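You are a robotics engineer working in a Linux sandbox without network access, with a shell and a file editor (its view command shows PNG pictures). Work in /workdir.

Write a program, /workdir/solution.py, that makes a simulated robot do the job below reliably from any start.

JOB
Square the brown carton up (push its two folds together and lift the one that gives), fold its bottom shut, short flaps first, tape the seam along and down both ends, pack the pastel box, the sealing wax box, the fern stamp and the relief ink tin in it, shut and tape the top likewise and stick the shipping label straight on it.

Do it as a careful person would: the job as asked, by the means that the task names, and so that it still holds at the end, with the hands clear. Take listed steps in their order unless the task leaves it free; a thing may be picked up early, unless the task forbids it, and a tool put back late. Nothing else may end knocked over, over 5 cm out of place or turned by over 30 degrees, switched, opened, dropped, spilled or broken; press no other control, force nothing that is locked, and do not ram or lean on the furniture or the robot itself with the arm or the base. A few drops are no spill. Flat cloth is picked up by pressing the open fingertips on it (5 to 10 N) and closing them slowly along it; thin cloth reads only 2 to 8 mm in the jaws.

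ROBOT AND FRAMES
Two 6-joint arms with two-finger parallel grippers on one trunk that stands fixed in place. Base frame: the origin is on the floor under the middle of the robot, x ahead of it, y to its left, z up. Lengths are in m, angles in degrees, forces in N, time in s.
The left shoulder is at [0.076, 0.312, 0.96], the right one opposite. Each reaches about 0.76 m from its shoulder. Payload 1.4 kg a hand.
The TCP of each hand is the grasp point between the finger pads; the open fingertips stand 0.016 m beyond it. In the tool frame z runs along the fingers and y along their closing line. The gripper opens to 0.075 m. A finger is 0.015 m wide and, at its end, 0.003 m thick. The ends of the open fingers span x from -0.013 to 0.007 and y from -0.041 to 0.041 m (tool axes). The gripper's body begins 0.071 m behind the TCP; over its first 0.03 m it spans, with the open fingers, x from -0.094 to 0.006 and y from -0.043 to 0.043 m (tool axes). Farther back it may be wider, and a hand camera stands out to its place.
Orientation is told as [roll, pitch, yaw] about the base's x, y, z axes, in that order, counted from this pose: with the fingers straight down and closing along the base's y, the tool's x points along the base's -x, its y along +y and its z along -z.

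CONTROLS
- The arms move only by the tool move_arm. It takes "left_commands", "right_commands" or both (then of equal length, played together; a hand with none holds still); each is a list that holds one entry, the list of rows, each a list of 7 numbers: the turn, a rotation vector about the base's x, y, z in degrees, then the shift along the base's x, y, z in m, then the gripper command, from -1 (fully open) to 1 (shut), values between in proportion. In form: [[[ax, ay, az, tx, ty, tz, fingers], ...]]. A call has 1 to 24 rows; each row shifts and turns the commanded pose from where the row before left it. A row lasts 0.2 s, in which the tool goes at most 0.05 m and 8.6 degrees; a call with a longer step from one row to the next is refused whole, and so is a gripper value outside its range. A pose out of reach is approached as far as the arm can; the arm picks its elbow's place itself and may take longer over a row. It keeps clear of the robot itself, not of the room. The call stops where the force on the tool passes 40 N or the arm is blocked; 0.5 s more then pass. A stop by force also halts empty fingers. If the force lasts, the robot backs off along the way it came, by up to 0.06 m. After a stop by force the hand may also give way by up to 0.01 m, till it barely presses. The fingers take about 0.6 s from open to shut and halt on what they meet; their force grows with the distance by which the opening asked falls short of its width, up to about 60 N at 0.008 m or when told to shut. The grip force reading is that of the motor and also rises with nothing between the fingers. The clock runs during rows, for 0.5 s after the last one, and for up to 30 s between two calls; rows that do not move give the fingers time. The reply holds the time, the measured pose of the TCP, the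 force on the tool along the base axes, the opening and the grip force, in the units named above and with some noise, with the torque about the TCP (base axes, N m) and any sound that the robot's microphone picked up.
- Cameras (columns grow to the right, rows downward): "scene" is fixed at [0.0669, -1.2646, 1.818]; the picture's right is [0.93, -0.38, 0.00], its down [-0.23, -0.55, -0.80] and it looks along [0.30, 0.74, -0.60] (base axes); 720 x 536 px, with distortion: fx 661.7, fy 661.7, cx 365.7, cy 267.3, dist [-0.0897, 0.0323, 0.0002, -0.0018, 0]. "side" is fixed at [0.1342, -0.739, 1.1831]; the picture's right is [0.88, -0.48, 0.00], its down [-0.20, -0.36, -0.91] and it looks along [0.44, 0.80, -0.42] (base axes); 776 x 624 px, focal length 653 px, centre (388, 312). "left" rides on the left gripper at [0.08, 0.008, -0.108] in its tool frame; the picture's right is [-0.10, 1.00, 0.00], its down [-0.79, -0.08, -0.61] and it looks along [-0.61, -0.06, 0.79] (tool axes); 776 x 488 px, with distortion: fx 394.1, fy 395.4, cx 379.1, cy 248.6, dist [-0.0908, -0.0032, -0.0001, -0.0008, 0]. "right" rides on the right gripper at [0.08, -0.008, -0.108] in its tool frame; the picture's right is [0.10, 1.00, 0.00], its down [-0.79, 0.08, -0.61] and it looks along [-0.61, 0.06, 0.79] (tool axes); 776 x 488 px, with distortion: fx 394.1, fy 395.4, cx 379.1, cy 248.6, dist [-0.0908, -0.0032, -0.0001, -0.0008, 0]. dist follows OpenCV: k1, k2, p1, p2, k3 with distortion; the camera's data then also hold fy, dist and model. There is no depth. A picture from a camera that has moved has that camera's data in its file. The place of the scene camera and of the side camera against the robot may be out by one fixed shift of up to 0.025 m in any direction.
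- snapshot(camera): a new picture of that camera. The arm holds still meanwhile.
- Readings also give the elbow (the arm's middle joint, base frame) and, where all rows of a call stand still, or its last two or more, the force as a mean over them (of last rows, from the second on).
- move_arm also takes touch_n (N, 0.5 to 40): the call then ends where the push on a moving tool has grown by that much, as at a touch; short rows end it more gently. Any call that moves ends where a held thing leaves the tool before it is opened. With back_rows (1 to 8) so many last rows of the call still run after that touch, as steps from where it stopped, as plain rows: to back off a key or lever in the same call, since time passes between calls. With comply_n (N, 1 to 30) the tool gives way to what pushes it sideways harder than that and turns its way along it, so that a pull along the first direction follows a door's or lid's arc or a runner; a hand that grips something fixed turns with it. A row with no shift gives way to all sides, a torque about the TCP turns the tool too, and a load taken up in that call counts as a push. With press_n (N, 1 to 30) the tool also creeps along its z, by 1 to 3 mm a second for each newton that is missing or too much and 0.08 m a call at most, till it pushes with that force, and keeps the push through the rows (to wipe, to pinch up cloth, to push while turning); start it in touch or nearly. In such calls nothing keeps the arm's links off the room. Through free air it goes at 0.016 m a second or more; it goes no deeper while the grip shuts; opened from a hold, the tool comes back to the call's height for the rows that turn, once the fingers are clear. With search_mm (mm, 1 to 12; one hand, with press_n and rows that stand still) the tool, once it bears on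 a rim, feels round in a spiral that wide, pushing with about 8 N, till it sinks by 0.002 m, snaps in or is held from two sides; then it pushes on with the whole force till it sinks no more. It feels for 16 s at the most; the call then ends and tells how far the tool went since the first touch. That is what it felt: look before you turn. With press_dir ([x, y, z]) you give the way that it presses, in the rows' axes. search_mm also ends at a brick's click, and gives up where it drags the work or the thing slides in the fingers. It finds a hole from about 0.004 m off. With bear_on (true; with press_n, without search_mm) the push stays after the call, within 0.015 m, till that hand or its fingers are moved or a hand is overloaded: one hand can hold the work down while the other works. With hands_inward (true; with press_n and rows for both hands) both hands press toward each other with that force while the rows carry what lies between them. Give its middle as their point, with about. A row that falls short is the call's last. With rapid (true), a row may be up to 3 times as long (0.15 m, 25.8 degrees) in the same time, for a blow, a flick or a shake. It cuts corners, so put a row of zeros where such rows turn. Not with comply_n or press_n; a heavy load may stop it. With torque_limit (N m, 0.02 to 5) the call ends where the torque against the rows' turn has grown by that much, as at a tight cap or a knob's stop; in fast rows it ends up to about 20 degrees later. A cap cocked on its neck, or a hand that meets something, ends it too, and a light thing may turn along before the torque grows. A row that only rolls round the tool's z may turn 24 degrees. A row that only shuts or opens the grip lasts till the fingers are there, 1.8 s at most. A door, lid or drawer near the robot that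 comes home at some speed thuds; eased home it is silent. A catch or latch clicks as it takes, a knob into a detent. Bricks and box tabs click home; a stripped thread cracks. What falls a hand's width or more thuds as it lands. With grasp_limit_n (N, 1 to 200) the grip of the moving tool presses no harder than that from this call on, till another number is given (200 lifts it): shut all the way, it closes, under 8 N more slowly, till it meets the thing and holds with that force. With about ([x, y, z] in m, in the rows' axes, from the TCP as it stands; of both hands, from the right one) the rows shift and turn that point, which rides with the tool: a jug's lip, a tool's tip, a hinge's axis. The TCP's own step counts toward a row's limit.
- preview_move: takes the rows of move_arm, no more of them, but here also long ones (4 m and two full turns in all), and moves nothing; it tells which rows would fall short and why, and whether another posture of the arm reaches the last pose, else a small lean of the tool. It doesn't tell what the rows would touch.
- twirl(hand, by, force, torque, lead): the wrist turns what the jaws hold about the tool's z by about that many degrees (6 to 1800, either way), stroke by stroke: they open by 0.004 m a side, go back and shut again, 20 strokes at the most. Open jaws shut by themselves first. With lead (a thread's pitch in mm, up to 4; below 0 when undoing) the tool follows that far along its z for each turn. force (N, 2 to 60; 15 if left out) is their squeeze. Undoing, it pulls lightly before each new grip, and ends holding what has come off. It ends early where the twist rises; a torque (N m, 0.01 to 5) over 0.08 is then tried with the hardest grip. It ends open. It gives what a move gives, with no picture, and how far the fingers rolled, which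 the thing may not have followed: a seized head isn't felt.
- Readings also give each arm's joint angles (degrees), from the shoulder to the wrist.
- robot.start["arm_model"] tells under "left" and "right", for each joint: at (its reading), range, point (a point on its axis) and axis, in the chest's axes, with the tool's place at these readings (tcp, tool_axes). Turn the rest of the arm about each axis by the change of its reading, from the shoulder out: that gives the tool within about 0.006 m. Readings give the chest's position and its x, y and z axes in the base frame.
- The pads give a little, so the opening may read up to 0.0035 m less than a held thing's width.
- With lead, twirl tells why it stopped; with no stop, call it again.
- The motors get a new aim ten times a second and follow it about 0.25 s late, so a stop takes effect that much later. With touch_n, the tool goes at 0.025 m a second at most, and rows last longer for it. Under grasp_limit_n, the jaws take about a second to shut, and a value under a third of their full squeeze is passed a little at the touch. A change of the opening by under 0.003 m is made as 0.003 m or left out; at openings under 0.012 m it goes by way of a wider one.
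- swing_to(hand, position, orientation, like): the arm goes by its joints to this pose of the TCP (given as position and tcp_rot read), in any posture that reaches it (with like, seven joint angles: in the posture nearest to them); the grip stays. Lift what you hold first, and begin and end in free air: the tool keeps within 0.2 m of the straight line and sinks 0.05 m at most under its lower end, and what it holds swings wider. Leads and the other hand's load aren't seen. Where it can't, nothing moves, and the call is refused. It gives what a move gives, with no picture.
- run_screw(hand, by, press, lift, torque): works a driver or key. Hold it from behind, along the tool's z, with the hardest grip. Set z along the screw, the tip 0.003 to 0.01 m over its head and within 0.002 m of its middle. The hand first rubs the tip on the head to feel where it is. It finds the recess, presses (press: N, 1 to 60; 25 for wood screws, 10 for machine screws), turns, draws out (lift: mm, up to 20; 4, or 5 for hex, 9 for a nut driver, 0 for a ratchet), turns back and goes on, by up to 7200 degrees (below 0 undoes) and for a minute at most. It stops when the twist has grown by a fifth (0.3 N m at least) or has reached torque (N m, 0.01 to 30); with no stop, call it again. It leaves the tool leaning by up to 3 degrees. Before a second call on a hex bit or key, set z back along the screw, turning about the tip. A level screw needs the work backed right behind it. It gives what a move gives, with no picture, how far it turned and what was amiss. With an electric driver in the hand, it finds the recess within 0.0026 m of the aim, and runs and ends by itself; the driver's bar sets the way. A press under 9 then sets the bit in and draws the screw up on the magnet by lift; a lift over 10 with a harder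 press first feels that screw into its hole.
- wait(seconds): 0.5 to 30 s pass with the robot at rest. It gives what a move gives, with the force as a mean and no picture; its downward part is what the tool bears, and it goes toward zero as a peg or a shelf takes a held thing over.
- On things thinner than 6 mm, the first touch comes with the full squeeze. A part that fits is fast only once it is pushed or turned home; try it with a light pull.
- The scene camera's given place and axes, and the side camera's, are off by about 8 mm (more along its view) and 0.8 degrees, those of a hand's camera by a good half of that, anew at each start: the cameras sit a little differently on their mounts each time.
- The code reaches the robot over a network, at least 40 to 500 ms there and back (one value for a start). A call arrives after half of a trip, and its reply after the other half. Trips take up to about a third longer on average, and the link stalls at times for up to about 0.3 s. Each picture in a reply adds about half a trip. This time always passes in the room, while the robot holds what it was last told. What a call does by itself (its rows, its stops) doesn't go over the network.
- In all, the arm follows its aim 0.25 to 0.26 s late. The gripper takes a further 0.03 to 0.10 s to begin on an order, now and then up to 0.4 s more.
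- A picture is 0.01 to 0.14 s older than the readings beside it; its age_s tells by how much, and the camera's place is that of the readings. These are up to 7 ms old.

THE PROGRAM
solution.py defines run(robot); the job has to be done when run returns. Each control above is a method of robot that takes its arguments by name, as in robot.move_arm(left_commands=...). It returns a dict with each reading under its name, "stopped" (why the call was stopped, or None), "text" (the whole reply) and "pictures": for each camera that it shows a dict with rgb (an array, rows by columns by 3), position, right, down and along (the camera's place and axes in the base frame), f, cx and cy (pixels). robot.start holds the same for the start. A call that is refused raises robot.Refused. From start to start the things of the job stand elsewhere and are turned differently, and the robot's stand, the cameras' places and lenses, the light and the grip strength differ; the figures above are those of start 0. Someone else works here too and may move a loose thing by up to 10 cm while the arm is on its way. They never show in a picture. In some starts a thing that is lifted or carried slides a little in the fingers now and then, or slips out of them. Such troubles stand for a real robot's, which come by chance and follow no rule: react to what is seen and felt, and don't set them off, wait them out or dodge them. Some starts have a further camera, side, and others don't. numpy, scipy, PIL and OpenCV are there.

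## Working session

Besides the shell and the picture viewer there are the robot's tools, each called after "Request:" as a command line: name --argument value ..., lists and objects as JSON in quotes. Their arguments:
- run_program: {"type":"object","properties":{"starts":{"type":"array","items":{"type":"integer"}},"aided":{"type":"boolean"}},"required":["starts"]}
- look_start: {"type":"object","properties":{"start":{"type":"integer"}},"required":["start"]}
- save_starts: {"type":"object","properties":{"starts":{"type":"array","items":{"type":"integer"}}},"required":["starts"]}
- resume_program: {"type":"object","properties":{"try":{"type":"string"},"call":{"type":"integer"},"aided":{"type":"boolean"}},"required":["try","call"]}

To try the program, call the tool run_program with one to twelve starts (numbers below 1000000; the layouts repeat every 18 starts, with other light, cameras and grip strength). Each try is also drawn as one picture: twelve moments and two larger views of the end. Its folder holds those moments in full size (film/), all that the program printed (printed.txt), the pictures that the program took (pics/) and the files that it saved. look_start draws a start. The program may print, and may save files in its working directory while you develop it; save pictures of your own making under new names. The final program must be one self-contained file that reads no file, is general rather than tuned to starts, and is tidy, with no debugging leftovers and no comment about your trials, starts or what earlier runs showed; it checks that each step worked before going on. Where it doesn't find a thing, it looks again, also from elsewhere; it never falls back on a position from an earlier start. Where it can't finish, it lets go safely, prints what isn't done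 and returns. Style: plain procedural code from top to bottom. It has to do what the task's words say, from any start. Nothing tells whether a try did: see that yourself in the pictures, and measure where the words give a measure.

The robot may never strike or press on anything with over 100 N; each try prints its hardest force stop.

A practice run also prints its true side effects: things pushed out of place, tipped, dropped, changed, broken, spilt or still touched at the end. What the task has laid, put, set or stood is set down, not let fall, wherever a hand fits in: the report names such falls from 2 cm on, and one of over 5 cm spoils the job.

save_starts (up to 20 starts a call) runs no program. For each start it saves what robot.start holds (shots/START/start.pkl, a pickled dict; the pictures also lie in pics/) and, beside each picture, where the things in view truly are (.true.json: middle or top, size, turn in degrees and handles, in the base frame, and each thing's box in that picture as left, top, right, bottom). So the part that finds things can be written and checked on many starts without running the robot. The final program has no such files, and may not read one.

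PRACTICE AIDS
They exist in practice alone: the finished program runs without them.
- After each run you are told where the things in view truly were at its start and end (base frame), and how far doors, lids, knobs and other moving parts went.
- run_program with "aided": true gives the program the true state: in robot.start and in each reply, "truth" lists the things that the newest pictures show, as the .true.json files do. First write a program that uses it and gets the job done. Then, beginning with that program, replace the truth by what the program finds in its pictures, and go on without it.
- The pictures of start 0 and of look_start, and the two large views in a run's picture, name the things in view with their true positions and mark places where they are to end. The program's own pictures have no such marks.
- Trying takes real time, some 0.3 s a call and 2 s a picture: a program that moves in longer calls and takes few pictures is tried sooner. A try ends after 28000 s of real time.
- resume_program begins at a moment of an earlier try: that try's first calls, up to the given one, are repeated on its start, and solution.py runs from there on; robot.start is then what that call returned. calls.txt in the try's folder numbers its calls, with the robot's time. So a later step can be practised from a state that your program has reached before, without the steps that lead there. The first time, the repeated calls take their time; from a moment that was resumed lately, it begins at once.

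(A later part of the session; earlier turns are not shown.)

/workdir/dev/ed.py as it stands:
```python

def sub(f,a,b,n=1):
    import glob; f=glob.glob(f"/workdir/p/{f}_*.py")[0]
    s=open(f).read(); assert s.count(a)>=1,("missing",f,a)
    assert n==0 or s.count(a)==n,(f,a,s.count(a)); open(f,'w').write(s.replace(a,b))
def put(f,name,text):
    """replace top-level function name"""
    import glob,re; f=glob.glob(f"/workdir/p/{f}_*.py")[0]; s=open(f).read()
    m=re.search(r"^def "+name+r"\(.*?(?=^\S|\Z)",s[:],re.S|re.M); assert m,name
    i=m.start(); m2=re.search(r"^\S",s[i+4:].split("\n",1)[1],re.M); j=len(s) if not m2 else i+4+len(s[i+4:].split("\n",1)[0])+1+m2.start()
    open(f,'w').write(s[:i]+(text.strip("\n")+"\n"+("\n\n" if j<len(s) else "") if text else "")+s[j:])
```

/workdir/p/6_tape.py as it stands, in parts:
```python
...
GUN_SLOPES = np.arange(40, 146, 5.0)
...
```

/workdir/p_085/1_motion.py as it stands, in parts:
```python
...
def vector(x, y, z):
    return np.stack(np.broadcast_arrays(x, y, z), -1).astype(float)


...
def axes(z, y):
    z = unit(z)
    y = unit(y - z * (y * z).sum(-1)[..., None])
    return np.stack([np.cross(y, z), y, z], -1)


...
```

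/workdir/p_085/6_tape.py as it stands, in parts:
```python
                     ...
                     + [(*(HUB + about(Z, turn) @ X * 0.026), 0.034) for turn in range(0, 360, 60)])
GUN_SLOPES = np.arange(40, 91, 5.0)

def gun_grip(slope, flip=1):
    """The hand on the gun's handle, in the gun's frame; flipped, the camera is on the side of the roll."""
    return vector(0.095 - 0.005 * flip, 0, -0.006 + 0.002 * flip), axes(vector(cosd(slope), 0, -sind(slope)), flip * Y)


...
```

```bash
cd /workdir; cat p/6_tape.py; cat p/8_run.py; cat v/sim.py | head -120
```

```text
# ---------------------------------------------------------------- the tape gun

GUN_BALLS = np.array([(0.02, 0, 0, 0.02), (0.06, 0, 0, 0.02), (0.27, -0.005, 0, 0.038), (0.293, -0.03, 0, 0.016)]
                     + [(*(HUB + about(Z, turn) @ X * 0.026), 0.034) for turn in range(0, 360, 60)])
GUN_SLOPES = np.arange(40, 146, 5.0)


def gun_grip(slope, flip=1):
    """The hand on the gun's handle, in the gun's frame; flipped, the camera is on the side of the roll."""
    along = np.interp(slope, (90, 145), (0.095, 0.06)) - 0.005 * flip
    return vector(along, 0, -0.006 + 0.002 * flip), axes(vector(cosd(slope), 0, -sind(slope)), flip * Y)


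TAPING_GRIP = gun_grip(80, -1)


def as_held(shift):
    """The grip for taping once the gun is lifted and droops a little, with the fingers farther back by a shift."""
    return TAPING_GRIP[0] - shift * X, about(Y, -2) @ TAPING_GRIP[1]


def on_gun(spot, grip, up=0):
    return place(spot, (grip[0] + (GUN_HEIGHT + up) * Z, grip[1]))


def note_gun(grip):
    """Takes note of how the right hand holds the gun, or with None that it is empty."""
    g.grip, g.load["right"], g.carried["right"] = grip, EMPTY, np.zeros((0, 4))
    if grip:
        p, R = grip
        g.load["right"] = 4.5, ([0.175, 0.015, 0] - p) @ R, (ROLLER - p) @ R
        g.carried["right"] = np.c_[(GUN_BALLS[:, :3] - p) @ R, GUN_BALLS[:, 3]]


def gun_reach(spots, grip):
    return rate([{"right": on_gun(spots, grip, up)} for up in (0, 0.06)], surroundings(["gun"]) + carton_solids(),
                TABLE_TOP, 0.06)


def take_gun(grip):
    """Closes the right hand on the gun's handle."""
    travel(right=on_gun(g.gun, grip, 0.075), jaws={"right": 0.06})
    settle("right", within=0.003)
    spot = fit_gun([shoot("right")], g.gun)
    if spot is None:
        g.gun = seek(find_gun, "right", beside(g.gun, *HUB[:2]), 0.13)
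        raise Trouble("the gun has moved")
    g.gun = spot
    go(right=on_gun(spot, grip), step=0.015)
    settle("right")
    go(jaws={"right": 0}, rows=5, grasp_limit_n=200)
    holds("right", 0.016, 0.027)
    note_gun(grip)
    g.stand, g.gun = spot, None


def lay_gun(spot):
    """Sets the gun down at a spot that it is held over, and lets go."""
    grip = g.grip
    go(right=on_gun(spot, grip, 0.02), step=0.02, turn=5)
    go(right=on_gun(spot, grip, -0.002), step=0.006)
    note_gun(None)
    g.gun = spot
    go(right=on_gun(spot, grip), rows=3)
    go(jaws={"right": 0.06}, rows=4)
    go(right=on_gun(spot, grip, 0.075), step=0.02)


def gun_way(start, goal, count):
    """Spots of the gun between two others, with its hub on a straight line."""
    return beside(np.linspace(beside(start, *HUB[:2]), beside(goal, *HUB[:2]), count), *-HUB[:2])


def move_gun(goal):
    """Lays the gun down elsewhere; if no one grip reaches all the way, it takes a new one on the way."""
    for _ in range(3):
        way = gun_way(g.gun, goal, 7)
        scores = np.minimum.accumulate(gun_reach(way[:, None], gun_grip(GUN_SLOPES)))
        scores -= 0.1 * np.abs(GUN_SLOPES - 70)
        last = max(1, (scores.max(1) >= -6).sum() - 1)
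        grip = gun_grip(best(GUN_SLOPES, scores[last] - 3 * (GUN_SLOPES > 90), "move the gun", -10))
        take_gun(grip)
        go(right=[on_gun(spot, grip, 0.025) for spot in gun_way(g.stand, way[last], 4)], step=0.015, turn=5)
        lay_gun(way[last])
        g.gun = seek(find_gun, "right", beside(g.gun, *HUB[:2]), 0.1)
        if norm((g.gun - goal) * [1, 1, 0.002]) < 0.035:
            return
    raise Trouble("the gun does not lie where it should")


def gun_stand():
    """A spot for the gun far to the right, where it can be gripped for taping."""
    hubs = options(np.arange(0.26, 0.6, 0.015), np.arange(-0.66, -0.2, 0.015), range(15, 100, 5)).T
    spots = beside(hubs, *-HUB[:2])
    P = at(spots[:, None], GUN_BALLS[2:, :3] + GUN_HEIGHT * Z)
    score = 400 * np.minimum(within(g.table, P)[..., :2].min((1, 2)) - 0.035,
                             (distance(P, surroundings(["gun"]) + carton_solids()) - GUN_BALLS[2:, 3]).min(1) - 0.01)
    spots, P, score = spots[score > 0], P[score > 0], score[score > 0]
    score = np.minimum(score, gun_reach(spots, TAPING_GRIP) - 2)
    return best(spots, np.where(score > 0, 0.3 * np.minimum(score, 4) + 40 * (P @ [0.4, -1, 0]).min(1), -1),
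                "lay the gun ready")


def roller_pose(level, along, up, slope, push=ZERO):
    """The hand that holds the gun's roller in the plane of the seam, with the handle at a slope."""
    R = np.c_[Y * cosd(slope) - Z * sind(slope), -Y * sind(slope) - Z * cosd(slope), -X]
    return vector(0, along, level + up) + R @ (g.grip[0] - ROLLER), R @ g.grip[1], push


def press_pose(level, x, y, heading, lean, push=ZERO, up=0):
    """The left fingertips on the shut top."""
    return with_point(vector(x, y, level + 0.0525 + up), leaning(heading, lean), (0.007, 0, 0.016), push)


def seam_pose(level, push=ZERO, up=0):
    """The left fingers on both long flaps, as upright as reach allows, since they grip and press best so."""
    leans = np.arange(30, 50, 2.0)
    reach = ease("left", place(g.carton["spot"], press_pose(level, 0, 0.057, -90, leans, up=up)))
    return press_pose(level, 0, 0.057, -90, leans[np.minimum(reach, 8).argmax()], push, up)


def edge_pose(level, push=ZERO, up=0):
    """The left fingers on the far long flap, out of the gun's way."""
    return press_pose(level, 0.053, 0.045, -146, 72, push, up)


def taping_fit(spots):
    """Scores of spots as places to tape the standing carton's seam."""
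    level, gun, g.gun = carton_level(g.carton), g.gun, None
    note_gun(as_held(0.003))
    g.carried["right"][0, 3] = 0.075  # the handle has to pass well clear of the left elbow
    first, second = press_pose(level, 0, 0.057, -90, 44), edge_pose(level)
    moments = [{"left": left, "right": roller_pose(level, *station)} for left, *station in (
        (first, -0.133, -0.003, 52), (first, -0.03, 0.063, 70), (second, 0.087, 0.063, 98), (second, 0.116, 0.072, 132),
        (second, 0.129, 0.056, 143), (second, 0.119, 0.006, 143), (second, 0.15, 0.1, 115))]
    score = suits(spots, moments, 0.02)
    note_gun(None)
    g.gun = gun
    return score


def taping_spot(folded=False):
    """Where the seam can be taped with some leeway: where the long flaps can be folded, or if they are, near by."""
    def leeway(spots):
        return np.min([taping_fit(spots + shift * X) for shift in (-0.01, 0.006)], 0) + 1

    foot, spot = g.carton["foot"], g.carton["spot"]
    fitting = partial(room, overhang=0.035, **STANDING, foot=foot)
    if folded:
        return choose_spot("tape the carton", spot, np.clip(spot[2], 37, 50) + np.array([-3, 0, 3]), fitting, leeway)
    return choose_spot("tape the carton", (0.46, -0.14, 45), range(30, 67, 3), fitting,
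                       partial(suits, moments=folding_moments("long", foot)), leeway)


def ready_gun():
    move_gun(gun_stand())


def return_gun():
    """Lays the gun back where it was found, unless the carton is in the way."""
    P = at(gun_way(g.gun, g.home, 5)[:, None], GUN_BALLS[:, :3] + GUN_HEIGHT * Z)
    if (distance(P, carton_solids()) - GUN_BALLS[:, 3]).min() > 0.012:
        move_gun(g.home)


def roll_shift():
    """How far ahead of its place the right camera sees the rim of the roll, with the gun held for taping."""
    picture, (p, R), shifts = shoot("right"), measured("right"), np.arange(0.017, -0.017, -0.0002)
    P = vector(0.1354 + shifts[:, None], np.linspace(0.015, 0.025, 7), 0.0235)
    yellow = tint(seen(picture, p + (P - g.grip[0]) @ g.grip[1] @ R.T)[0].mean(1))[:, 1]
    log("   roll shift", 1000 * shifts[4 + (yellow[:-8] - yellow[8:]).argmax()], (yellow[:-8] - yellow[8:]).max())
    return shifts[4 + (yellow[:-8] - yellow[8:]).argmax()]


def stow_gun():
    """Lays the gun down where it was taken; if it has left the hand, finds it and lays it ready again."""
    if g.grip and opening("right") < 0.012:
        under = np.r_[point_of("right", g.load["right"][1])[:2], g.stand[2]]
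        note_gun(None)
        g.gun = beside(under, *-HUB[:2])
        park("left", "right")
        g.gun = seek(partial(find_gun, span=180), "right", under, 0.2)
        ready_gun()
    elif g.grip:
        travel(right=on_gun(g.stand, g.grip, 0.065))
        lay_gun(g.stand)


def shut_flaps():
    """Presses both long flaps down with the left hand and keeps them there; tells the carton's level as felt."""
    level = carton_level(g.carton)

    def pose(angle, push, up=0):
        width = np.interp(angle, (48, 72), (0.075, 0.044))
        up += (SHORT + CARD / 2 - width / 2) * cosd(angle) / sind(angle)
        return {"left": place(g.carton["spot"], seam_pose(level, -push * (Z + 0.08 * Y), up)), "jaws": {"left": width}}

    carton = g.carton
    travel(**pose(45, 0, 0.035))
    if locate_carton() > 0.025:
        raise Trouble("the carton has moved")
    g.carton = carton  # from so close by it is seen less exactly than before
    settle("left", within=0.003)
    g.states = long_folds((90, 90), (52, 52), (90, 24), (24, 90), (48, 24), (24, 48))
    for angle, push in ((50, 2), (62, 5), (75, 8), (90, 10), (90, 12.5)):
        go(**pose(angle, push), step=0.008, rows=3)
    higher = measured("left")[0][2] - g.want["left"][0][2]
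    if higher > 0.014:
        raise Trouble("the flaps do not shut")
    return level + min(higher, 0.004)


def run_tape(left_level):
    """Runs the gun up the right wall, along the seam and down the left wall, while the left hand holds the top.

    The seam counts as taped if the tape is heard to unroll on both walls, and not to part between them.
    """
    level, bias, felt = carton_level(g.carton), np.zeros(3), np.zeros(3)

    def roll(along, up, slope, onto=ZERO, push=0, feel=False, step=0.006, **options):
        p, R, F = roller_pose(level, along, up, slope, push * onto)
        act(right=(p + felt + bias, R, F), step=step, turn=5, **options)
        miss = vector(0, along, level + up) + felt - within(g.carton["spot"], point_of("right", g.load["right"][2]))
        log("      roller", ints(1000 * (vector(0, along, up) - miss)), true_roller())
        if norm(miss) > 0.04 or norm(rotvec(measured("right")[1] @ g.want["right"][1].T)) > 12:
            raise Trouble("the gun is caught")
        bias[:] += 0.6 * (miss - onto * (miss @ onto))
        felt[:] -= feel * onto * (miss @ onto)

    edge = partial(edge_pose, left_level)
    travel(right=place(g.carton["spot"], roller_pose(level, -0.141, 0.012, 57)))
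    roll(-0.134, -0.001, 53, step=0.015)
    if abs(roll_shift() + 0.001) > 0.004:
        raise Trouble("the gun has slid in the fingers")
    roll(-0.131, -0.003, 52)
    g.heard = []
    roll(-0.119, -0.003, 52, Y, 2.5, True, step=0.004)
    roll(-0.119, -0.003, 52, Y, 5, rows=4)
    roll(-0.119, 0.014, 52, Y, 5.2)
    first, g.heard = g.heard, []
    roll(-0.119, 0.034, 52, Y, 5.4, True)
    roll(-0.122, 0.04, 52, Y, rows=3)
    for station in ((-0.128, 0.06, 58), (-0.116, 0.075, 64), (-0.09, 0.074, 70), (-0.088, 0.064, 70, -Z, 2),
                    (-0.086, 0.063, 70, -Z, 5, True), (-0.08, 0.063, 70, -Z, 6, True), (-0.03, 0.063, 72, -Z, 6, True)):
        roll(*station)
    act(left=[seam_pose(left_level, up=0.005), press_pose(left_level, 0.01, 0.06, -90, 45, up=0.03)])
    act(left=press_pose(left_level, 0.06, 0.05, -146, 72, up=0.03), jaws={"left": 0})
    act(left=edge(up=0.012))
    settle("left", within=0.003)
    act(left=edge(-9 * Z), rows=4)
    roll(0.03, 0.063, 82, -Z, 6, True)
    roll(0.087, 0.063, 98, -Z, 6, True)
    roll(0.089, 0.065, 100, -Z, rows=3)
    for station in ((0.097, 0.074, 115), (0.116, 0.072, 132), (0.129, 0.056, 143), (0.128, 0.037, 144)):
        roll(*station)
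    middle, g.heard = g.heard, []
    roll(0.119, 0.035, 144, -Y, 2, left=edge(Y - 11 * Z))
    roll(0.119, 0.033, 144, -Y, 5, rows=3, left=edge(3 * Y - 11 * Z))
    roll(0.119, 0.022, 144, -Y, 5.5)
    parted = "snap" in middle + g.heard
    roll(0.119, 0.006, 143, -Y, 5.5, True)
    last = g.heard[:]
    roll(0.122, 0.005, 142, -Y, rows=3, left=edge(-9 * Z))
    for station in ((0.129, 0.006, 133), (0.131, 0.006, 125), (0.133, 0.006, 115), (0.15, 0.006, 115)):
        roll(*station)
    g.taped, g.states = "rip" in first and "rip" in last and not parted, g.states[:2]
    log("   heard", first, middle, last)
    roll(0.15, 0.1, 115, step=0.015)
    act(left=edge(up=0.005), rows=3)
    back_off("left", 0.08, other=place(g.carton["spot"], roller_pose(level, 0.08, 0.115, 100)))
    roll(0, 0.13, 80, step=0.03)


def tape_seam():
    """Takes the gun, shuts the long flaps and tapes them."""
    if gun_reach(g.gun, TAPING_GRIP) < 1:
        ready_gun()
    take_gun(TAPING_GRIP)
    note_gun(as_held(roll_shift()))
    go(right=on_gun(g.stand, g.grip, 0.065), step=0.02)
    run_tape(shut_flaps())
    p, R, _ = roller_pose(carton_level(g.carton), -0.16, 0.11, 72)
    act(right=(p - 0.06 * X, R), step=0.03, turn=6)


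# ---------------------------------------------------------------- the job

def withdraw(*more):
    """Draws the hands out of the work and sets down what they carry; what fails is tried once more."""
    def leave(hand):
        if hand in working:
            go(**{hand: measured(hand)}, rows=2)
            if not loaded(hand):
                go(jaws={hand: min(max(opening(hand) + 0.012, g.jaws[hand]), 0.075)}, rows=2, grasp_limit_n=200)
            back_off(hand)
            working.remove(hand)
            if hand in g.astray:
                rejoin(hand)

    working = set(SIDE)
    for _ in range(2):
        tips = {hand: point_of(hand) for hand in SIDE}
        for step in [partial(leave, hand) for hand in 2 * list(SIDE)] + [partial(put_back, tips), stow_gun, *more]:
            try:
                step()
            except (Trouble, g.robot.Refused) as trouble:
                print("While withdrawing:", trouble)


def attempt(step, *args):
    """Does a step.  If it fails, withdraws, sees what has become of the carton and tries again."""
    for failures in range(4):
        try:
            if failures and step is not survey:
                withdraw()
                if g.held or g.grip:
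                    raise Trouble("a hand could not be emptied")
                park("left", "right")
                locate_carton("left")
            return step(*args)
        except Trouble as trouble:
            print(f"{step.__name__.replace('_', ' ')}: {trouble}")
            log("RETRY", step.__name__, trouble)
    raise GiveUp(step.__name__.replace("_", " "))


def lay_for_standing():
    if lying_fit(g.carton["spot"][None])[0] < 2:
        goal = lying_spot(lying_stations, g.carton["spot"])
        transfer(partial(lying_stations, goal), {"spot": goal})


def topple():
    """Lays the taped carton down, from a spot where both hands can get behind it."""
    def reach(spots):
        return np.minimum(*(clamp_fit(spots, hand, 70) for hand in SIDE))

    if g.carton["lying"]:
        return
    if reach(g.carton["spot"]) < 3:
        slide_to(choose_spot("topple the carton", np.r_[g.carton["spot"][:2], 25], range(0, 41, 5), room, reach))
    state = {**LYING, "foot": 90}
    goal = lying_spot(toppling_stations, (0.48, -0.14, -10), **state)
    transfer(partial(toppling_stations, goal), {**state, "spot": goal})
    if not g.carton["lying"]:
        raise Trouble("the carton does not lie")


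def folding_spot():
    foot = g.carton["foot"]
    return standing_spot((0.44, -0.06, 0), range(-15, 16, 5), foot, folding_moments("short", foot))


def shut_and_tape():
    """Takes the carton to where it can be taped, folds the long flaps if they are not down, and tapes them."""
    stow_gun()
    if min(g.carton["flaps"][:2]) < 33:
        turn_to(taping_spot())
        fold_long_flaps()
    if not g.taped:
        goal = taping_spot(True)
        if taping_fit(g.carton["spot"]) < min(0, taping_fit(goal) - 3):
            slide_to(goal)
        tape_seam()
    stow_gun()
    if not g.taped:
        raise Trouble("the tape does not run from end to end")
    g.taped = False
    check_flaps([0, 1], 75, "the tape does not hold the flaps")


def close_end():
    attempt(turn_to, folding_spot())
    attempt(fold_short_flaps)
    attempt(shut_and_tape)


def job():
    """Does the job, and strikes each part off the list once it is done."""
    attempt(survey)
    clear_goods()
    attempt(ready_gun)
    attempt(square_up)
    g.to_do.remove("squaring the carton up")
    attempt(lay_for_standing)
    attempt(stand_up, folding_spot())
    close_end()
    g.to_do.remove("shutting and taping its bottom")
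    attempt(topple)
    attempt(stand_up, packing_spot())
    for name in SLOTS:
        attempt(pack, name)
        g.to_do.remove("packing the " + name)
    close_end()
    g.to_do.remove("shutting and taping its top")
    attempt(stick_label)
    attempt(press_label)
    g.to_do.remove("sticking the label on")
    attempt(return_gun)
    park("left", "right")


def run(robot):
    begin(robot)
    g.to_do = ["squaring the carton up", "shutting and taping its bottom", *("packing the " + name for name in SLOTS),
               "shutting and taping its top", "sticking the label on"]
    try:
        job()
    except Exception as trouble:
        print("Giving up:", trouble)
        withdraw(return_label)
    print("Not done: " + ", ".join(g.to_do) if g.to_do else "The job is done.")
# dry run of the whole job with an ideal arm: v/sim.py layouts
exec(open('/workdir/v/lay.py').read()); import traceback
VERB=os.environ.get('V'); ints=lambda v:','.join(str(int(round(x))) for x in v); true_roller=lambda:''
T=lambda n:{'centre':np.zeros(3),'tilt':0}
def log(*a):
    if a and isinstance(a[0],str) and a[0]=='RETRY': OUT.append(' '.join(f'{f.name}:{f.lineno}' for f in traceback.extract_tb(a[2].__traceback__)[1:]))
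    if a and isinstance(a[0],str) and a[0].startswith('   label score'): OUT.append('label '+ints(a[1]))
    if a and isinstance(a[0],str) and (a[0].startswith('RETRY') or a[0].startswith('   spot')): OUT.append(' '.join(ints(x*[1000,1000,1]) if isinstance(x,np.ndarray) else f'{x:.0f}' if isinstance(x,float) else str(x).strip() for x in a))
class Mock:
    class Refused(Exception): pass
    def __init__(o,st): o.start=st; o.r=dict(st); o.r['text']=''; o.r['stopped']=None; o.n=0
    def move_arm(o,**k):
        for h in SIDE:
            if h+'_commands' in k:
                p,R=forward(h,g.q[h])[:2]; o.r[h+'_position']=p; o.r[h+'_tcp_rot']=Rotation.from_matrix(R@DOWN).as_euler('xyz',degrees=True); n=len(k[h+'_commands'][0]); o.r[h+'_grip_width']=g.jaws[h] or 0.03*(k.get('grasp_limit_n')==18 or o.r[h+'_grip_width']==0.03 or (h=='right' and bool(g.grip)))
        o.r['t']+=0.2*n+1; o.n+=1; return dict(o.r)
    def wait(o,seconds): o.r['t']+=seconds; return dict(o.r)
def shoot(c): g.robot.r['t']+=0.8; PICS.append(c); return {}
def survey(): g.eye=np.array(g.robot.start['pictures']['scene']['position']); park('left','right')
_rt=run_tape
def run_tape(l): _rt(l); g.taped=True
_mg=move_gun
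def move_gun(goal):
    if VERB: OUT.append(f'move_gun {g.gun} {goal} reach {gun_reach(g.gun, TAPING_GRIP)}')
    _mg(goal)
def holds(*a): pass
def fit_carton(pictures,reach,state): return 1,{**g.carton,**state}
def fit_gun(p,spot): return spot
def find_gun(p,spot,half,span=0): return beside(spot,*-HUB[:2])
def find_top(name,p,spot,half,base=0,span=0): return spot.copy()
def label_turn(): shoot('right'); return 0
def roll_shift(): shoot("right"); return 0
def force(h): return g.want[h][2]
W={}
def worst(k,v,lim):
    if v<lim and v<W.get(k,(9e9,))[0]: W[k]=(v,next(f'{f.name}:{f.lineno}' for f in traceback.extract_stack()[::-1] if '/p/' in f.filename and '1_motion' not in f.filename and f.name not in('act','approach','roll','look')))
_send=send
def send(commands,**k):
    cur=dict(g.command)
    for poses in zip(*commands.values()):
        cur.update(zip(commands,poses)); B={h:balls(h,cur[h]) for h in SIDE}
        n={h:29 for h in SIDE}; worst('arms',1000*apart(*[(B[h][0][:29],B[h][1][:29]) for h in SIDE]),ARMS)
        for h in commands:
            worst('ease'+h[0],slack(inverse(h,*cur[h])+[0,0,4,0,0,0]),0.5); P,r=B[h]
            worst('trunk'+h[0],1000*(distance(P,TRUNK)-r-np.clip(0.06-1.5*r,-0.005,0.013))[5:].min(),0)
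            worst('things'+h[0],1000*(distance(P,surroundings(BUT))-r).min(),0)
    _send(commands,**k)
ARMS=15
_route=route
def route(*a):
    r=_route(*a); worst('lack'+a[0][0],-1000*r[0],-12); return r
depth=[0]; BUT=[]
def step(name):
    f=globals()[name]
    def w(*a,**k):
        if depth[0]: return f(*a,**k)
        depth[0]+=1; W.clear(); t=g.robot.r['t']; BUT[:]={'clear_goods':list(GOODS),'pack':list(GOODS),'ready_gun':['gun'],'return_gun':['gun'],'tape_seam':['gun'],'stow_gun':['gun'],'stick_label':['feeder']}.get(name,[])
        try: return f(*a,**k)
        finally:
            depth[0]-=1
            if W or VERB: OUT.append(f'{name}[{g.robot.r["t"]-t:.0f}s] '+' '.join(f'{k}{v:.0f}@{w}' for k,(v,w) in W.items()))
    w.__name__=name; globals()[name]=w
for n in 'clear_goods ready_gun square_up lay_for_standing stand_up turn_to fold_short_flaps fold_long_flaps slide_to tape_seam stow_gun topple pack return_gun stick_label press_label'.split(): step(n)
print=lambda *a,_p=print:None
for s in map(int,sys.argv[1:]):
    OUT=[]; PICS=[]; layout(s); g.robot=Mock(g.robot.start); g.reply=dict(g.robot.r); t=time.time()
    g.to_do=["squaring the carton up", "shutting and taping its bottom", *("packing the " + name for name in SLOTS), "shutting and taping its top", "sticking the label on"]
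    try: (eval(os.environ['PRE']) if 'PRE' in os.environ else job()); OUT.append('DONE')
    except (Trouble,GiveUp) as e: OUT.append('GAVE UP '+str(e))
    except Exception: OUT.append(traceback.format_exc(limit=-3))
    if not VERB: OUT=[o for o in OUT if not(o.startswith('spot') and float(o.split()[-1])>=3)]
    sys.stdout.write(f'--- {s} t={g.robot.r["t"]:.0f} calls={g.robot.n} pics={len(PICS)} cpu={time.time()-t:.0f}\n'+''.join('  '+o+'\n' for o in OUT))
```

```bash
cd /workdir; cat p/4_goods.py; cat p/7_pack.py
```

```text
# ---------------------------------------------------------------- handling the goods

PACKING_PLACE = np.array([0.41, 0, 0])


def best(choices, score, what, least=0):
    """The row of choices with the best score."""
    if not (score >= least).any():
        raise Trouble("no way within reach to " + what)
    return choices[score.argmax()]


def grip_pose(name, spot, turn, lean, tilt, packing=False):
    """The hand on one of the goods: at its middle, or for packing high up and near one end."""
    length, _, height = GOODS[name]
    back = (length / 2 - 0.017) * (packing and name != "relief ink tin")
    tips = height - 0.011 if packing else max(height - 0.017, 0.005)
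    R = leaning(0, lean) @ about(X, tilt)
    p = vector(-back, 0, tips + 0.016 * cosd(lean) + 0.007 * sind(lean) + 0.02 * np.abs(sind(tilt)))
    return place(spot + vector(0, 0, turn), (p, R))


def obstacles(name, packing=False):
    """What a hand has to keep clear of at one of the goods: for packing, the carton too, stood up already or not."""
    if g.carton["lying"]:
        return surroundings([name]) + packing * carton_solids(**STANDING, foot=90, spot=PACKING_PLACE)
    return surroundings([name]) + carton_solids()


def grips(hand, name, spot, packing=False):
    """Ways to grip one of the goods, as rows (turn, lean, tilt), and their scores for a spot or each of a stack."""
    tin = name == "relief ink tin"
    turns = range(0, 360, 15) if tin else np.add.outer((0, 180), [0] if packing else (-16, -8, 0, 8, 16)).ravel()
    if packing:
        turn, lean, tilt = options(turns, (0, 4) if tin else (17, 20, 23), [0])
    else:
        turn, lean, tilt = options(np.r_[turns, (90, 270) * (name == "fern stamp")], np.r_[0:49:6, 52, 56],
                                   range(-18, 19, 6))
    pose = grip_pose(name, spot[..., None, :], turn, lean, tilt, packing)
    score = rate([{hand: pose}, {hand: raised(pose, 0.04)}], obstacles(name, packing), TABLE_TOP, jaws_for(name))
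    doubt = 0.1 * np.abs(tilt) + 0.02 * lean + 0.1 * np.abs(wrap(turn, 90)) * (not tin)
    return np.c_[turn, lean, tilt], np.where(score > 0, np.maximum(np.minimum(score, 5) - doubt + 3, 0.1), score)


def jaws_for(name):
    return min(GOODS[name][1] + 0.028, 0.075)


def holds(hand, low, high):
    if not low < opening(hand) < high:
        raise Trouble("the hand does not hold what it should")


def pick(hand, name, packing=False):
    """Lifts one of the goods a little."""
    for _ in range(4):
        spot = g.goods[name]
        grip = best(*grips(hand, name, spot, packing), "grip the " + name)
        travel(**{hand: hover(hand, grip_pose(name, spot, *grip, packing))}, jaws={hand: jaws_for(name)})
        watch = g.want[hand]
        found = seek(partial(find_top, name), hand, spot, 0.13)
        found[2] = spot[2] + wrap(found[2] - spot[2], 180) * (name != "relief ink tin")
        g.goods[name] = found
        if norm((found - spot) * [1, 1, 0.001]) < 0.015 and g.want[hand] is watch:
            break
    else:
        raise Trouble("the " + name + " is not where it was seen")
    pose = grip_pose(name, g.goods[name], *grip, packing)
    go(**{hand: raised(pose, 0.03)}, step=0.025)
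    settle(hand, within=0.003)
    go(**{hand: pose}, step=0.012)
    if norm(measured(hand)[0] - pose[0]) > 0.016:
        raise Trouble("the hand does not get down to the " + name)
    go(jaws={hand: 0}, grasp_limit_n=18)
    length, width, _ = GOODS[name]
    holds(hand, width - 0.005, length + 0.003)
    g.held = SimpleNamespace(hand=hand, name=name, grip=grip, pose=pose, spot=g.goods.pop(name), width=opening(hand))
    go(**{hand: raised(pose, 0.035)}, step=0.015)


def hover(hand, pose):
    """A pose from which the camera sees what the hand would grip at another, leaning no more than reach demands."""
    out = np.cross(unit((pose[0] - shoulder(hand)) * [1, 1, 0]), Z)
    p, R = pose[0] + 0.088 * unit(Z - 2 * pose[1][:, 2]), about(out, np.arange(0, 40, 3.0)) @ pose[1]
    return p, R[np.argmax(np.minimum(ease(hand, (p, R)), 5))]


def carry(pose):
    """Takes what is held through free air, and sees that it comes along."""
    (length, width, _), hand = GOODS[g.held.name], g.held.hand
    g.carried[hand] = np.array([(x, 0, 0.012, width / 2) for x in (-length / 3, length / 3)])
    holds(hand, g.held.width - 0.006, 1)
    travel(**{hand: pose})
    holds(hand, g.held.width - 0.006, 1)


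def let_go():
    """Opens the hand that has one of the goods, if that is still in it."""
    hand, width = g.held.hand, g.held.width
    holds(hand, width - 0.006, 1)
    g.held, g.carried[hand] = None, np.zeros((0, 4))
    go(jaws={hand: min(width + 0.014, 0.075)}, rows=3, grasp_limit_n=200)


def set_down(spot, pose):
    """Sets what is held down at a spot, with the hand at a pose."""
    hand, name = g.held.hand, g.held.name
    carry(raised(pose, 0.035))
    go(**{hand: raised(pose, -0.001)}, step=0.012)
    let_go()
    g.goods[name] = spot
    go(**{hand: raised(pose, 0.045)}, step=0.025)


def in_carton(spot):
    return not g.carton["lying"] and (np.abs(within(g.carton["spot"], origin(spot))[:2]) < (SHORT, LONG)).all()


def put_back(tips):
    """Sets what is held down where it was taken.  If it has left the hand at its place in tips, finds it again.

    What was lost over the carton has fallen into it, unless it is seen on the table.
    """
    held = g.held
    if held and opening(held.hand) > held.width - 0.006:
        set_down(held.spot, held.pose)
    elif held:
        g.held, g.carried[held.hand] = None, np.zeros((0, 4))
        spot = np.r_[tips[held.hand][:2], held.spot[2]]
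        if in_carton(spot):
            spot = (spot + held.spot) / 2
        else:
            g.goods[held.name] = spot
        g.goods[held.name] = spot = seek(partial(find_top, held.name), held.hand, spot, 0.13)
        if in_carton(spot):
            del g.goods[held.name]


def free_spots(name, spots):
    """Scores of spots as places to set one of the goods down."""
    corners = at(spots[:, None], options((-0.5, 0, 0.5), (-0.5, 0.5), [0.3]).T * GOODS[name])
    gap = distance(corners, surroundings([name]) + carton_solids()).min(1)
    return np.minimum(400 * (gap - 0.025), 400 * (within(g.table, corners)[..., 0].min(1) - 0.015))


def shift():
    """Sets one of the goods down where the left hand can take it: if the left hand does so, out of the way."""
    ways = [(min(grips(hand, name, g.goods[name])[1].max(), 1.5 + 4 * (hand == "left")), g.goods[name][1], hand, name)
            for name in waiting() for hand in SIDE]
    if not ways:
        return
    hand, name = max(ways)[2:]
    other = OTHER[hand]
    if g.want[other][0][1] * SIDE[other] < 0.28:
        park(other)
    pick(hand, name)
    turn, lean, tilt = g.held.grip
    across = np.arange(0.21, 0.56, 0.03) if hand == "left" else np.arange(-0.2, 0.1, 0.025)
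    x, y, yaw = options(np.arange(0.24, 0.62, 0.025), across, (-30, -15, 0, 15, 30))
    spots = vector(x, y, yaw + azimuth(vector(x, y, 0) - shoulder(hand)))
    score = free_spots(name, spots)
    spots, score = spots[score > 0], score[score > 0]
    pose = grip_pose(name, spots, 0, lean, tilt)
    score = np.minimum(score, rate([{hand: pose}, {hand: raised(pose, 0.035)}], obstacles(name), TABLE_TOP, 0.075))
    spots, score = spots[np.argsort(-score)[:150]], np.sort(score)[::-1][:150]
    score = np.minimum(score, grips("left", name, spots, hand == "left")[1].max(1))
    aside = np.abs(wrap(spots[:, 2] - azimuth(origin(spots) - shoulder(hand))))
    rank = np.minimum(score, 6) + 6 - 12 * np.abs(spots[:, 1] - 0.3) - 0.02 * aside
    spot = best(spots, np.where(score > 0, rank, -1), "set the " + name + " down")
    set_down(spot + 90 * Z * (turn % 180 == 90), grip_pose(name, spot, 0, lean, tilt))


def waiting():
    """The goods that do not yet lie ready for packing."""
    return [name for name, spot in g.goods.items() if spot[1] < 0.2 or grips("left", name, spot, True)[1].max() < 1]


def clear_goods():
    """Moves the goods out of the carton's way, to where the left hand can take them for packing."""
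    for _ in range(12):
        if not waiting():
            return
        attempt(shift)
    raise Trouble("the goods are in the way")


# ---------------------------------------------------------------- packing

SLOTS = {"pastel box": (-0.035, 0.06, 0.056), "sealing wax box": (-0.035, -0.06, 0.056),
         "fern stamp": (-0.035, 0, 0.056), "relief ink tin": (-0.029, 0, 0.066)}  # of the hand, in the carton


def packing_pose(slot, up=0, lean=0):
    return np.add(slot, up * Z), about(X, 130 * slot[1]) @ leaning(0, lean)


def packing_spot():
    moments = [{"left": packing_pose(slot, up, lean)} for slot in SLOTS.values()
               for up, lean in ((0, 0), (0.06, 0), (0.17, 14))]
    return standing_spot(PACKING_PLACE, range(-30, 16, 5), 90, moments, 0.06)


def pack(name):
    """Lowers one of the goods into its place in the carton, with the camera outside over the near flap."""
    def pose(up):
        leans = np.arange(0, 40, 2.0)
        poses = place(g.carton["spot"], packing_pose(SLOTS[name], up, leans))
        i = np.argmax(np.minimum(ease("left", poses), 5))
        return poses[0][i], poses[1][i]

    if name not in g.goods:
        return
    if grips("left", name, g.goods[name], True)[1].max() < 0:
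        clear_goods()
    pick("left", name, True)
    carry(pose(0.18))
    if locate_carton() > 0.02:
        go(left=pose(0.18))
    go(left=pose(0.17))
    settle("left", within=0.003)
    go(left=[pose(up) for up in (0.14, 0.1, 0.06, 0.025)], step=0.02)
    go(left=pose(0), step=0.008)
    log("   low", name, T(name)["centre"], T(name)["tilt"])
    let_go()
    go(left=[pose(up) for up in (0.06, 0.1, 0.15)], step=0.03)
    log("   in", name, within(g.carton["spot"], T(name)["centre"]), T(name)["tilt"])


# ---------------------------------------------------------------- the label

TOP = 2 * BODY


def label_pose(heading, roll, spot, ahead, height, pitch, push=0):
    """The left fingertips on the near end of the label, for a spot of its middle, tipped down by a pitch."""
    R = about(Y, pitch) @ leaning(heading, 90, roll)
    return place(spot, with_point(vector(ahead - 0.027, 0, height), R, push=push * Z))


def label_spot():
    return beside(g.carton["spot"], -0.033, 0, -90)


def take_label():
    """Pinches the label's free end and peels it off the feeder by tipping the wrist."""
    def pose(ahead, up, pitch, push=0):
        return label_pose(*style, g.feeder, ahead, LABEL[2] + up, pitch, push)

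    def choose():
        styles = options(range(-30, 31, 10), (90, -90))
        stations = [(g.feeder, ahead, LABEL[2] + up, pitch) for ahead, up, pitch in (
            (-0.045, 0.02, 20), (0, 0, 20), (0.002, 0.008, 52), (-0.004, 0.03, 48))]
        stations.append((label_spot(), 0, TOP + 0.012, 30))
        moments = [{"left": label_pose(*styles, *station)} for station in stations]
        score = rate(moments, surroundings(["feeder"]) + TABLE_TOP, width=0.034)
        log("   label score", score)
        return best(styles.T, np.minimum(score, 3) - 0.1 * np.abs(styles[0]), "take the label", -9)

    park("right")
    look("left", grid(g.feeder, (0.06, 0.05), 0.02, LABEL[2]).reshape(-1, 3), 1, 0.2, 0.35)
    g.feeder = seek(partial(find_top, "label", span=50), "left", g.feeder, 0.12)
    log("   label", g.feeder, T("shipping label"))
    style = choose()
    travel(left=pose(-0.045, 0.02, 20), jaws={"left": 0.034})
    go(left=pose(-0.03, 0, 20))
    settle("left")
    go(left=pose(0, 0, 20), step=0.01)
    settle("left")
    go(jaws={"left": 0}, rows=4, grasp_limit_n=200)
    for station in ((0.002, 0.008, 52, 1), (0.002, 0.012, 56, 2), (0.004, 0.016, 60, 3)):
        go(left=pose(*station), turn=4, rows=3)
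        log(T("shipping label"), T("label feeder"))
        if opening("left") < 0.0015:
            break
    else:
        raise Trouble("the label does not come off")
    g.label = style
    go(left=[pose(-0.004, 0.03, 48), pose(-0.025, 0.055, 38), pose(-0.06, 0.07, 28)], step=0.01)
    log(T("shipping label"), T("label feeder"))


def label_turn():
    """How far the label is turned in the left fingers, as the right camera sees it."""
    (p, R), (flat, frame, _) = measured("left"), label_pose(*g.label, g.feeder, 0, LABEL[2], -5)
    picture = shoot("right")
    picture["pose"] = flat + frame @ R.T @ (picture["pose"][0] - p), frame @ R.T @ picture["pose"][1]
    found = find_top("label", [picture], g.feeder, (0.02, 0.02), span=20)
    log("   label turn", found, g.feeder)
    return 0 if found is None else found[2] - g.feeder[2]


def lower_label(spot, height):
    """Lays the label down, far end first."""
    pose = partial(label_pose, *g.label, spot)
    go(left=pose(0, height + 0.05, 30), step=0.02)
    settle("left")
    go(left=pose(0, height + 0.012, 30), step=0.005)


def release_label(spot, height):
    """Draws the lower finger out from under the label and off its glue."""
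    pose, g.label = partial(label_pose, *g.label, spot), None
    go(jaws={"left": 0.01}, rows=4)
    go(left=pose(-0.06, height + 0.014, 30), step=0.006)
    log(T("shipping label"), spot)
    go(left=pose(-0.07, height + 0.07, 30))


def return_label():
    if g.label is not None:
        travel(left=label_pose(*g.label, g.feeder, 0, LABEL[2] + 0.07, 30))
        lower_label(g.feeder, LABEL[2])
        release_label(g.feeder, LABEL[2])


def dab_pose(spot, heading, lean, x, y, up=0, push=0):
    """The right fingertips on a point of the label where it lies on the carton."""
    return place(spot, with_point(vector(x, y, TOP + up), leaning(heading, lean), (0.005, 0, 0.016), -push * Z))


def dab_style(spot, places, **other):
    """Heading and lean in which the right hand reaches places along the label."""
    styles = options(range(40, 171, 10), range(5, 51, 5))
    score = rate([{"right": dab_pose(spot, *styles, x, 0, up), **other} for x in places for up in (0, 0.03)],
                 surroundings(), width=0)
    return best(styles.T, np.minimum(score, 10) - 0.05 * np.abs(styles[1] - 20) - 0.01 * np.abs(styles[0] - 100),
                "press the label", -9)


def stick_label():
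    """Takes the label and lays it lengthwise on the carton's near top flap.

    The right hand holds it down while the left lets go.
    """
    if g.labelled:
        return
    if g.label is None:
        take_label()
    travel(left=label_pose(*g.label, label_spot(), 0, TOP + 0.08, 30))
    look("right", grid(label_spot(), (0.09, 0.05), 0.02, TOP + 0.03).reshape(-1, 3), 1, 0.25, 0.4)
    locate_carton()
    spot = label_spot()
    go(left=label_pose(*g.label, spot, 0, TOP + 0.06, 30), step=0.02)
    g.label = g.label - (label_turn(), 0)
    style = dab_style(spot, [0.028], left=label_pose(*g.label, spot, 0, TOP + 0.012, 30))
    dab = partial(dab_pose, spot, *style, 0.028, 0)
    lower_label(spot, TOP)
    log(T("shipping label"))
    g.labelled = True
    travel(right=dab(0.035), jaws={"right": 0})
    settle("right", within=0.003)
    go(right=[dab(), dab(0, 7)], step=0.008, rows=4)
    release_label(spot, TOP)
    go(right=[dab(), dab(0.04)], step=0.02, rows=2)


def press_label():
    """Sees that the label lies straight, and presses it down all over."""
    park("left")
    spot = seek(partial(find_top, "label", base=TOP - LABEL[2], span=50), "right", label_spot(), 0.1)
    locate_carton()
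    askew = spot[2] - label_spot()[2]
    log("   stuck", spot, askew, T("shipping label"))
    dab = partial(dab_pose, spot, *dab_style(spot, (-0.04, 0.04)))
    travel(right=dab(0.037, 0, 0.03), jaws={"right": 0})
    settle("right", within=0.003)
    for y in (0, 0.018, -0.018):
        go(right=[dab(x, y, up, push) for x in np.linspace(0.037, -0.037, 6)
                  for up, push in ((0.01, 0), (0, 1), (0, 6), (0.01, 0))], step=0.02, rows=2)
        log(T("shipping label"))
    back_off("right")
    if abs(askew) > 8:
        print(f"The label lies askew by {abs(askew):.0f} degrees.")
```

```bash
cd /workdir; python3 - <<'E'
exec(open('/workdir/dev/ed.py').read())
sub(6,"GUN_SLOPES = np.arange(40, 146, 5.0)","GUN_SLOPES = np.arange(40, 91, 5.0)")
sub(6,"""    along = np.interp(slope, (90, 145), (0.095, 0.06)) - 0.005 * flip
    return vector(along, 0, -0.006 + 0.002 * flip), axes(""","""    return vector(0.095 - 0.005 * flip, 0, -0.006 + 0.002 * flip), axes(""")
sub(6,"""scores[last] - 3 * (GUN_SLOPES > 90), "move the gun", -10""","""scores[last], "move the gun", -10""")
E
dev/mk final; python3 dev/lint.py
(PRE='(attempt(survey),clear_goods(),attempt(ready_gun))' V=1 timeout 170 python3 v/sim.py 6 8 0 10 > /tmp/s1.txt 2>&1 &) ; timeout 200 python3 v/sim.py 12 > /tmp/s2.txt 2>&1; cat /tmp/s1.txt /tmp/s2.txt | cut -c1-220
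```

```text
unused globals []
long []
2366 lines
--- 6 t=107 calls=49 pics=6 cpu=13
  clear_goods[79s] 
  move_gun [ 0.286 -0.469  6.905] [ 0.429 -0.627 50.   ] reach -24.404443728836128
  ready_gun[21s] 
  DONE
--- 8 t=63 calls=29 pics=4 cpu=7
  clear_goods[38s] 
  move_gun [ 0.35  -0.478 13.111] [ 0.39  -0.595 35.   ] reach -22.893057871729894
  ready_gun[20s] 
  DONE
--- 0 t=65 calls=30 pics=4 cpu=8
  clear_goods[37s] 
  move_gun [ 0.433 -0.444  7.344] [ 0.447 -0.607 40.   ] reach -37.74855495194444
  ready_gun[21s] 
  DONE
--- 10 t=85 calls=39 pics=5 cpu=10
  clear_goods[57s] 
  move_gun [ 0.308 -0.535 14.38 ] [ 0.379 -0.628 30.   ] reach -10.333157515995808
  ready_gun[21s] 
  DONE
--- 12 t=1177 calls=447 pics=140 cpu=134
  fold_short_flaps[57s] arms3@swing_flaps:413
  fold_long_flaps[46s] arms13@swing_flaps:413
  fold_short_flaps[56s] arms3@fold_short_flaps:426
  spot tape the carton 440,-240,36 1
  fold_long_flaps[46s] arms7@swing_flaps:413
  spot tape the carton 440,-240,37 2
  label 1,10,-1,10,-6,10,-11,10,-19,10,-37,-7,-58,-23
  DONE
```

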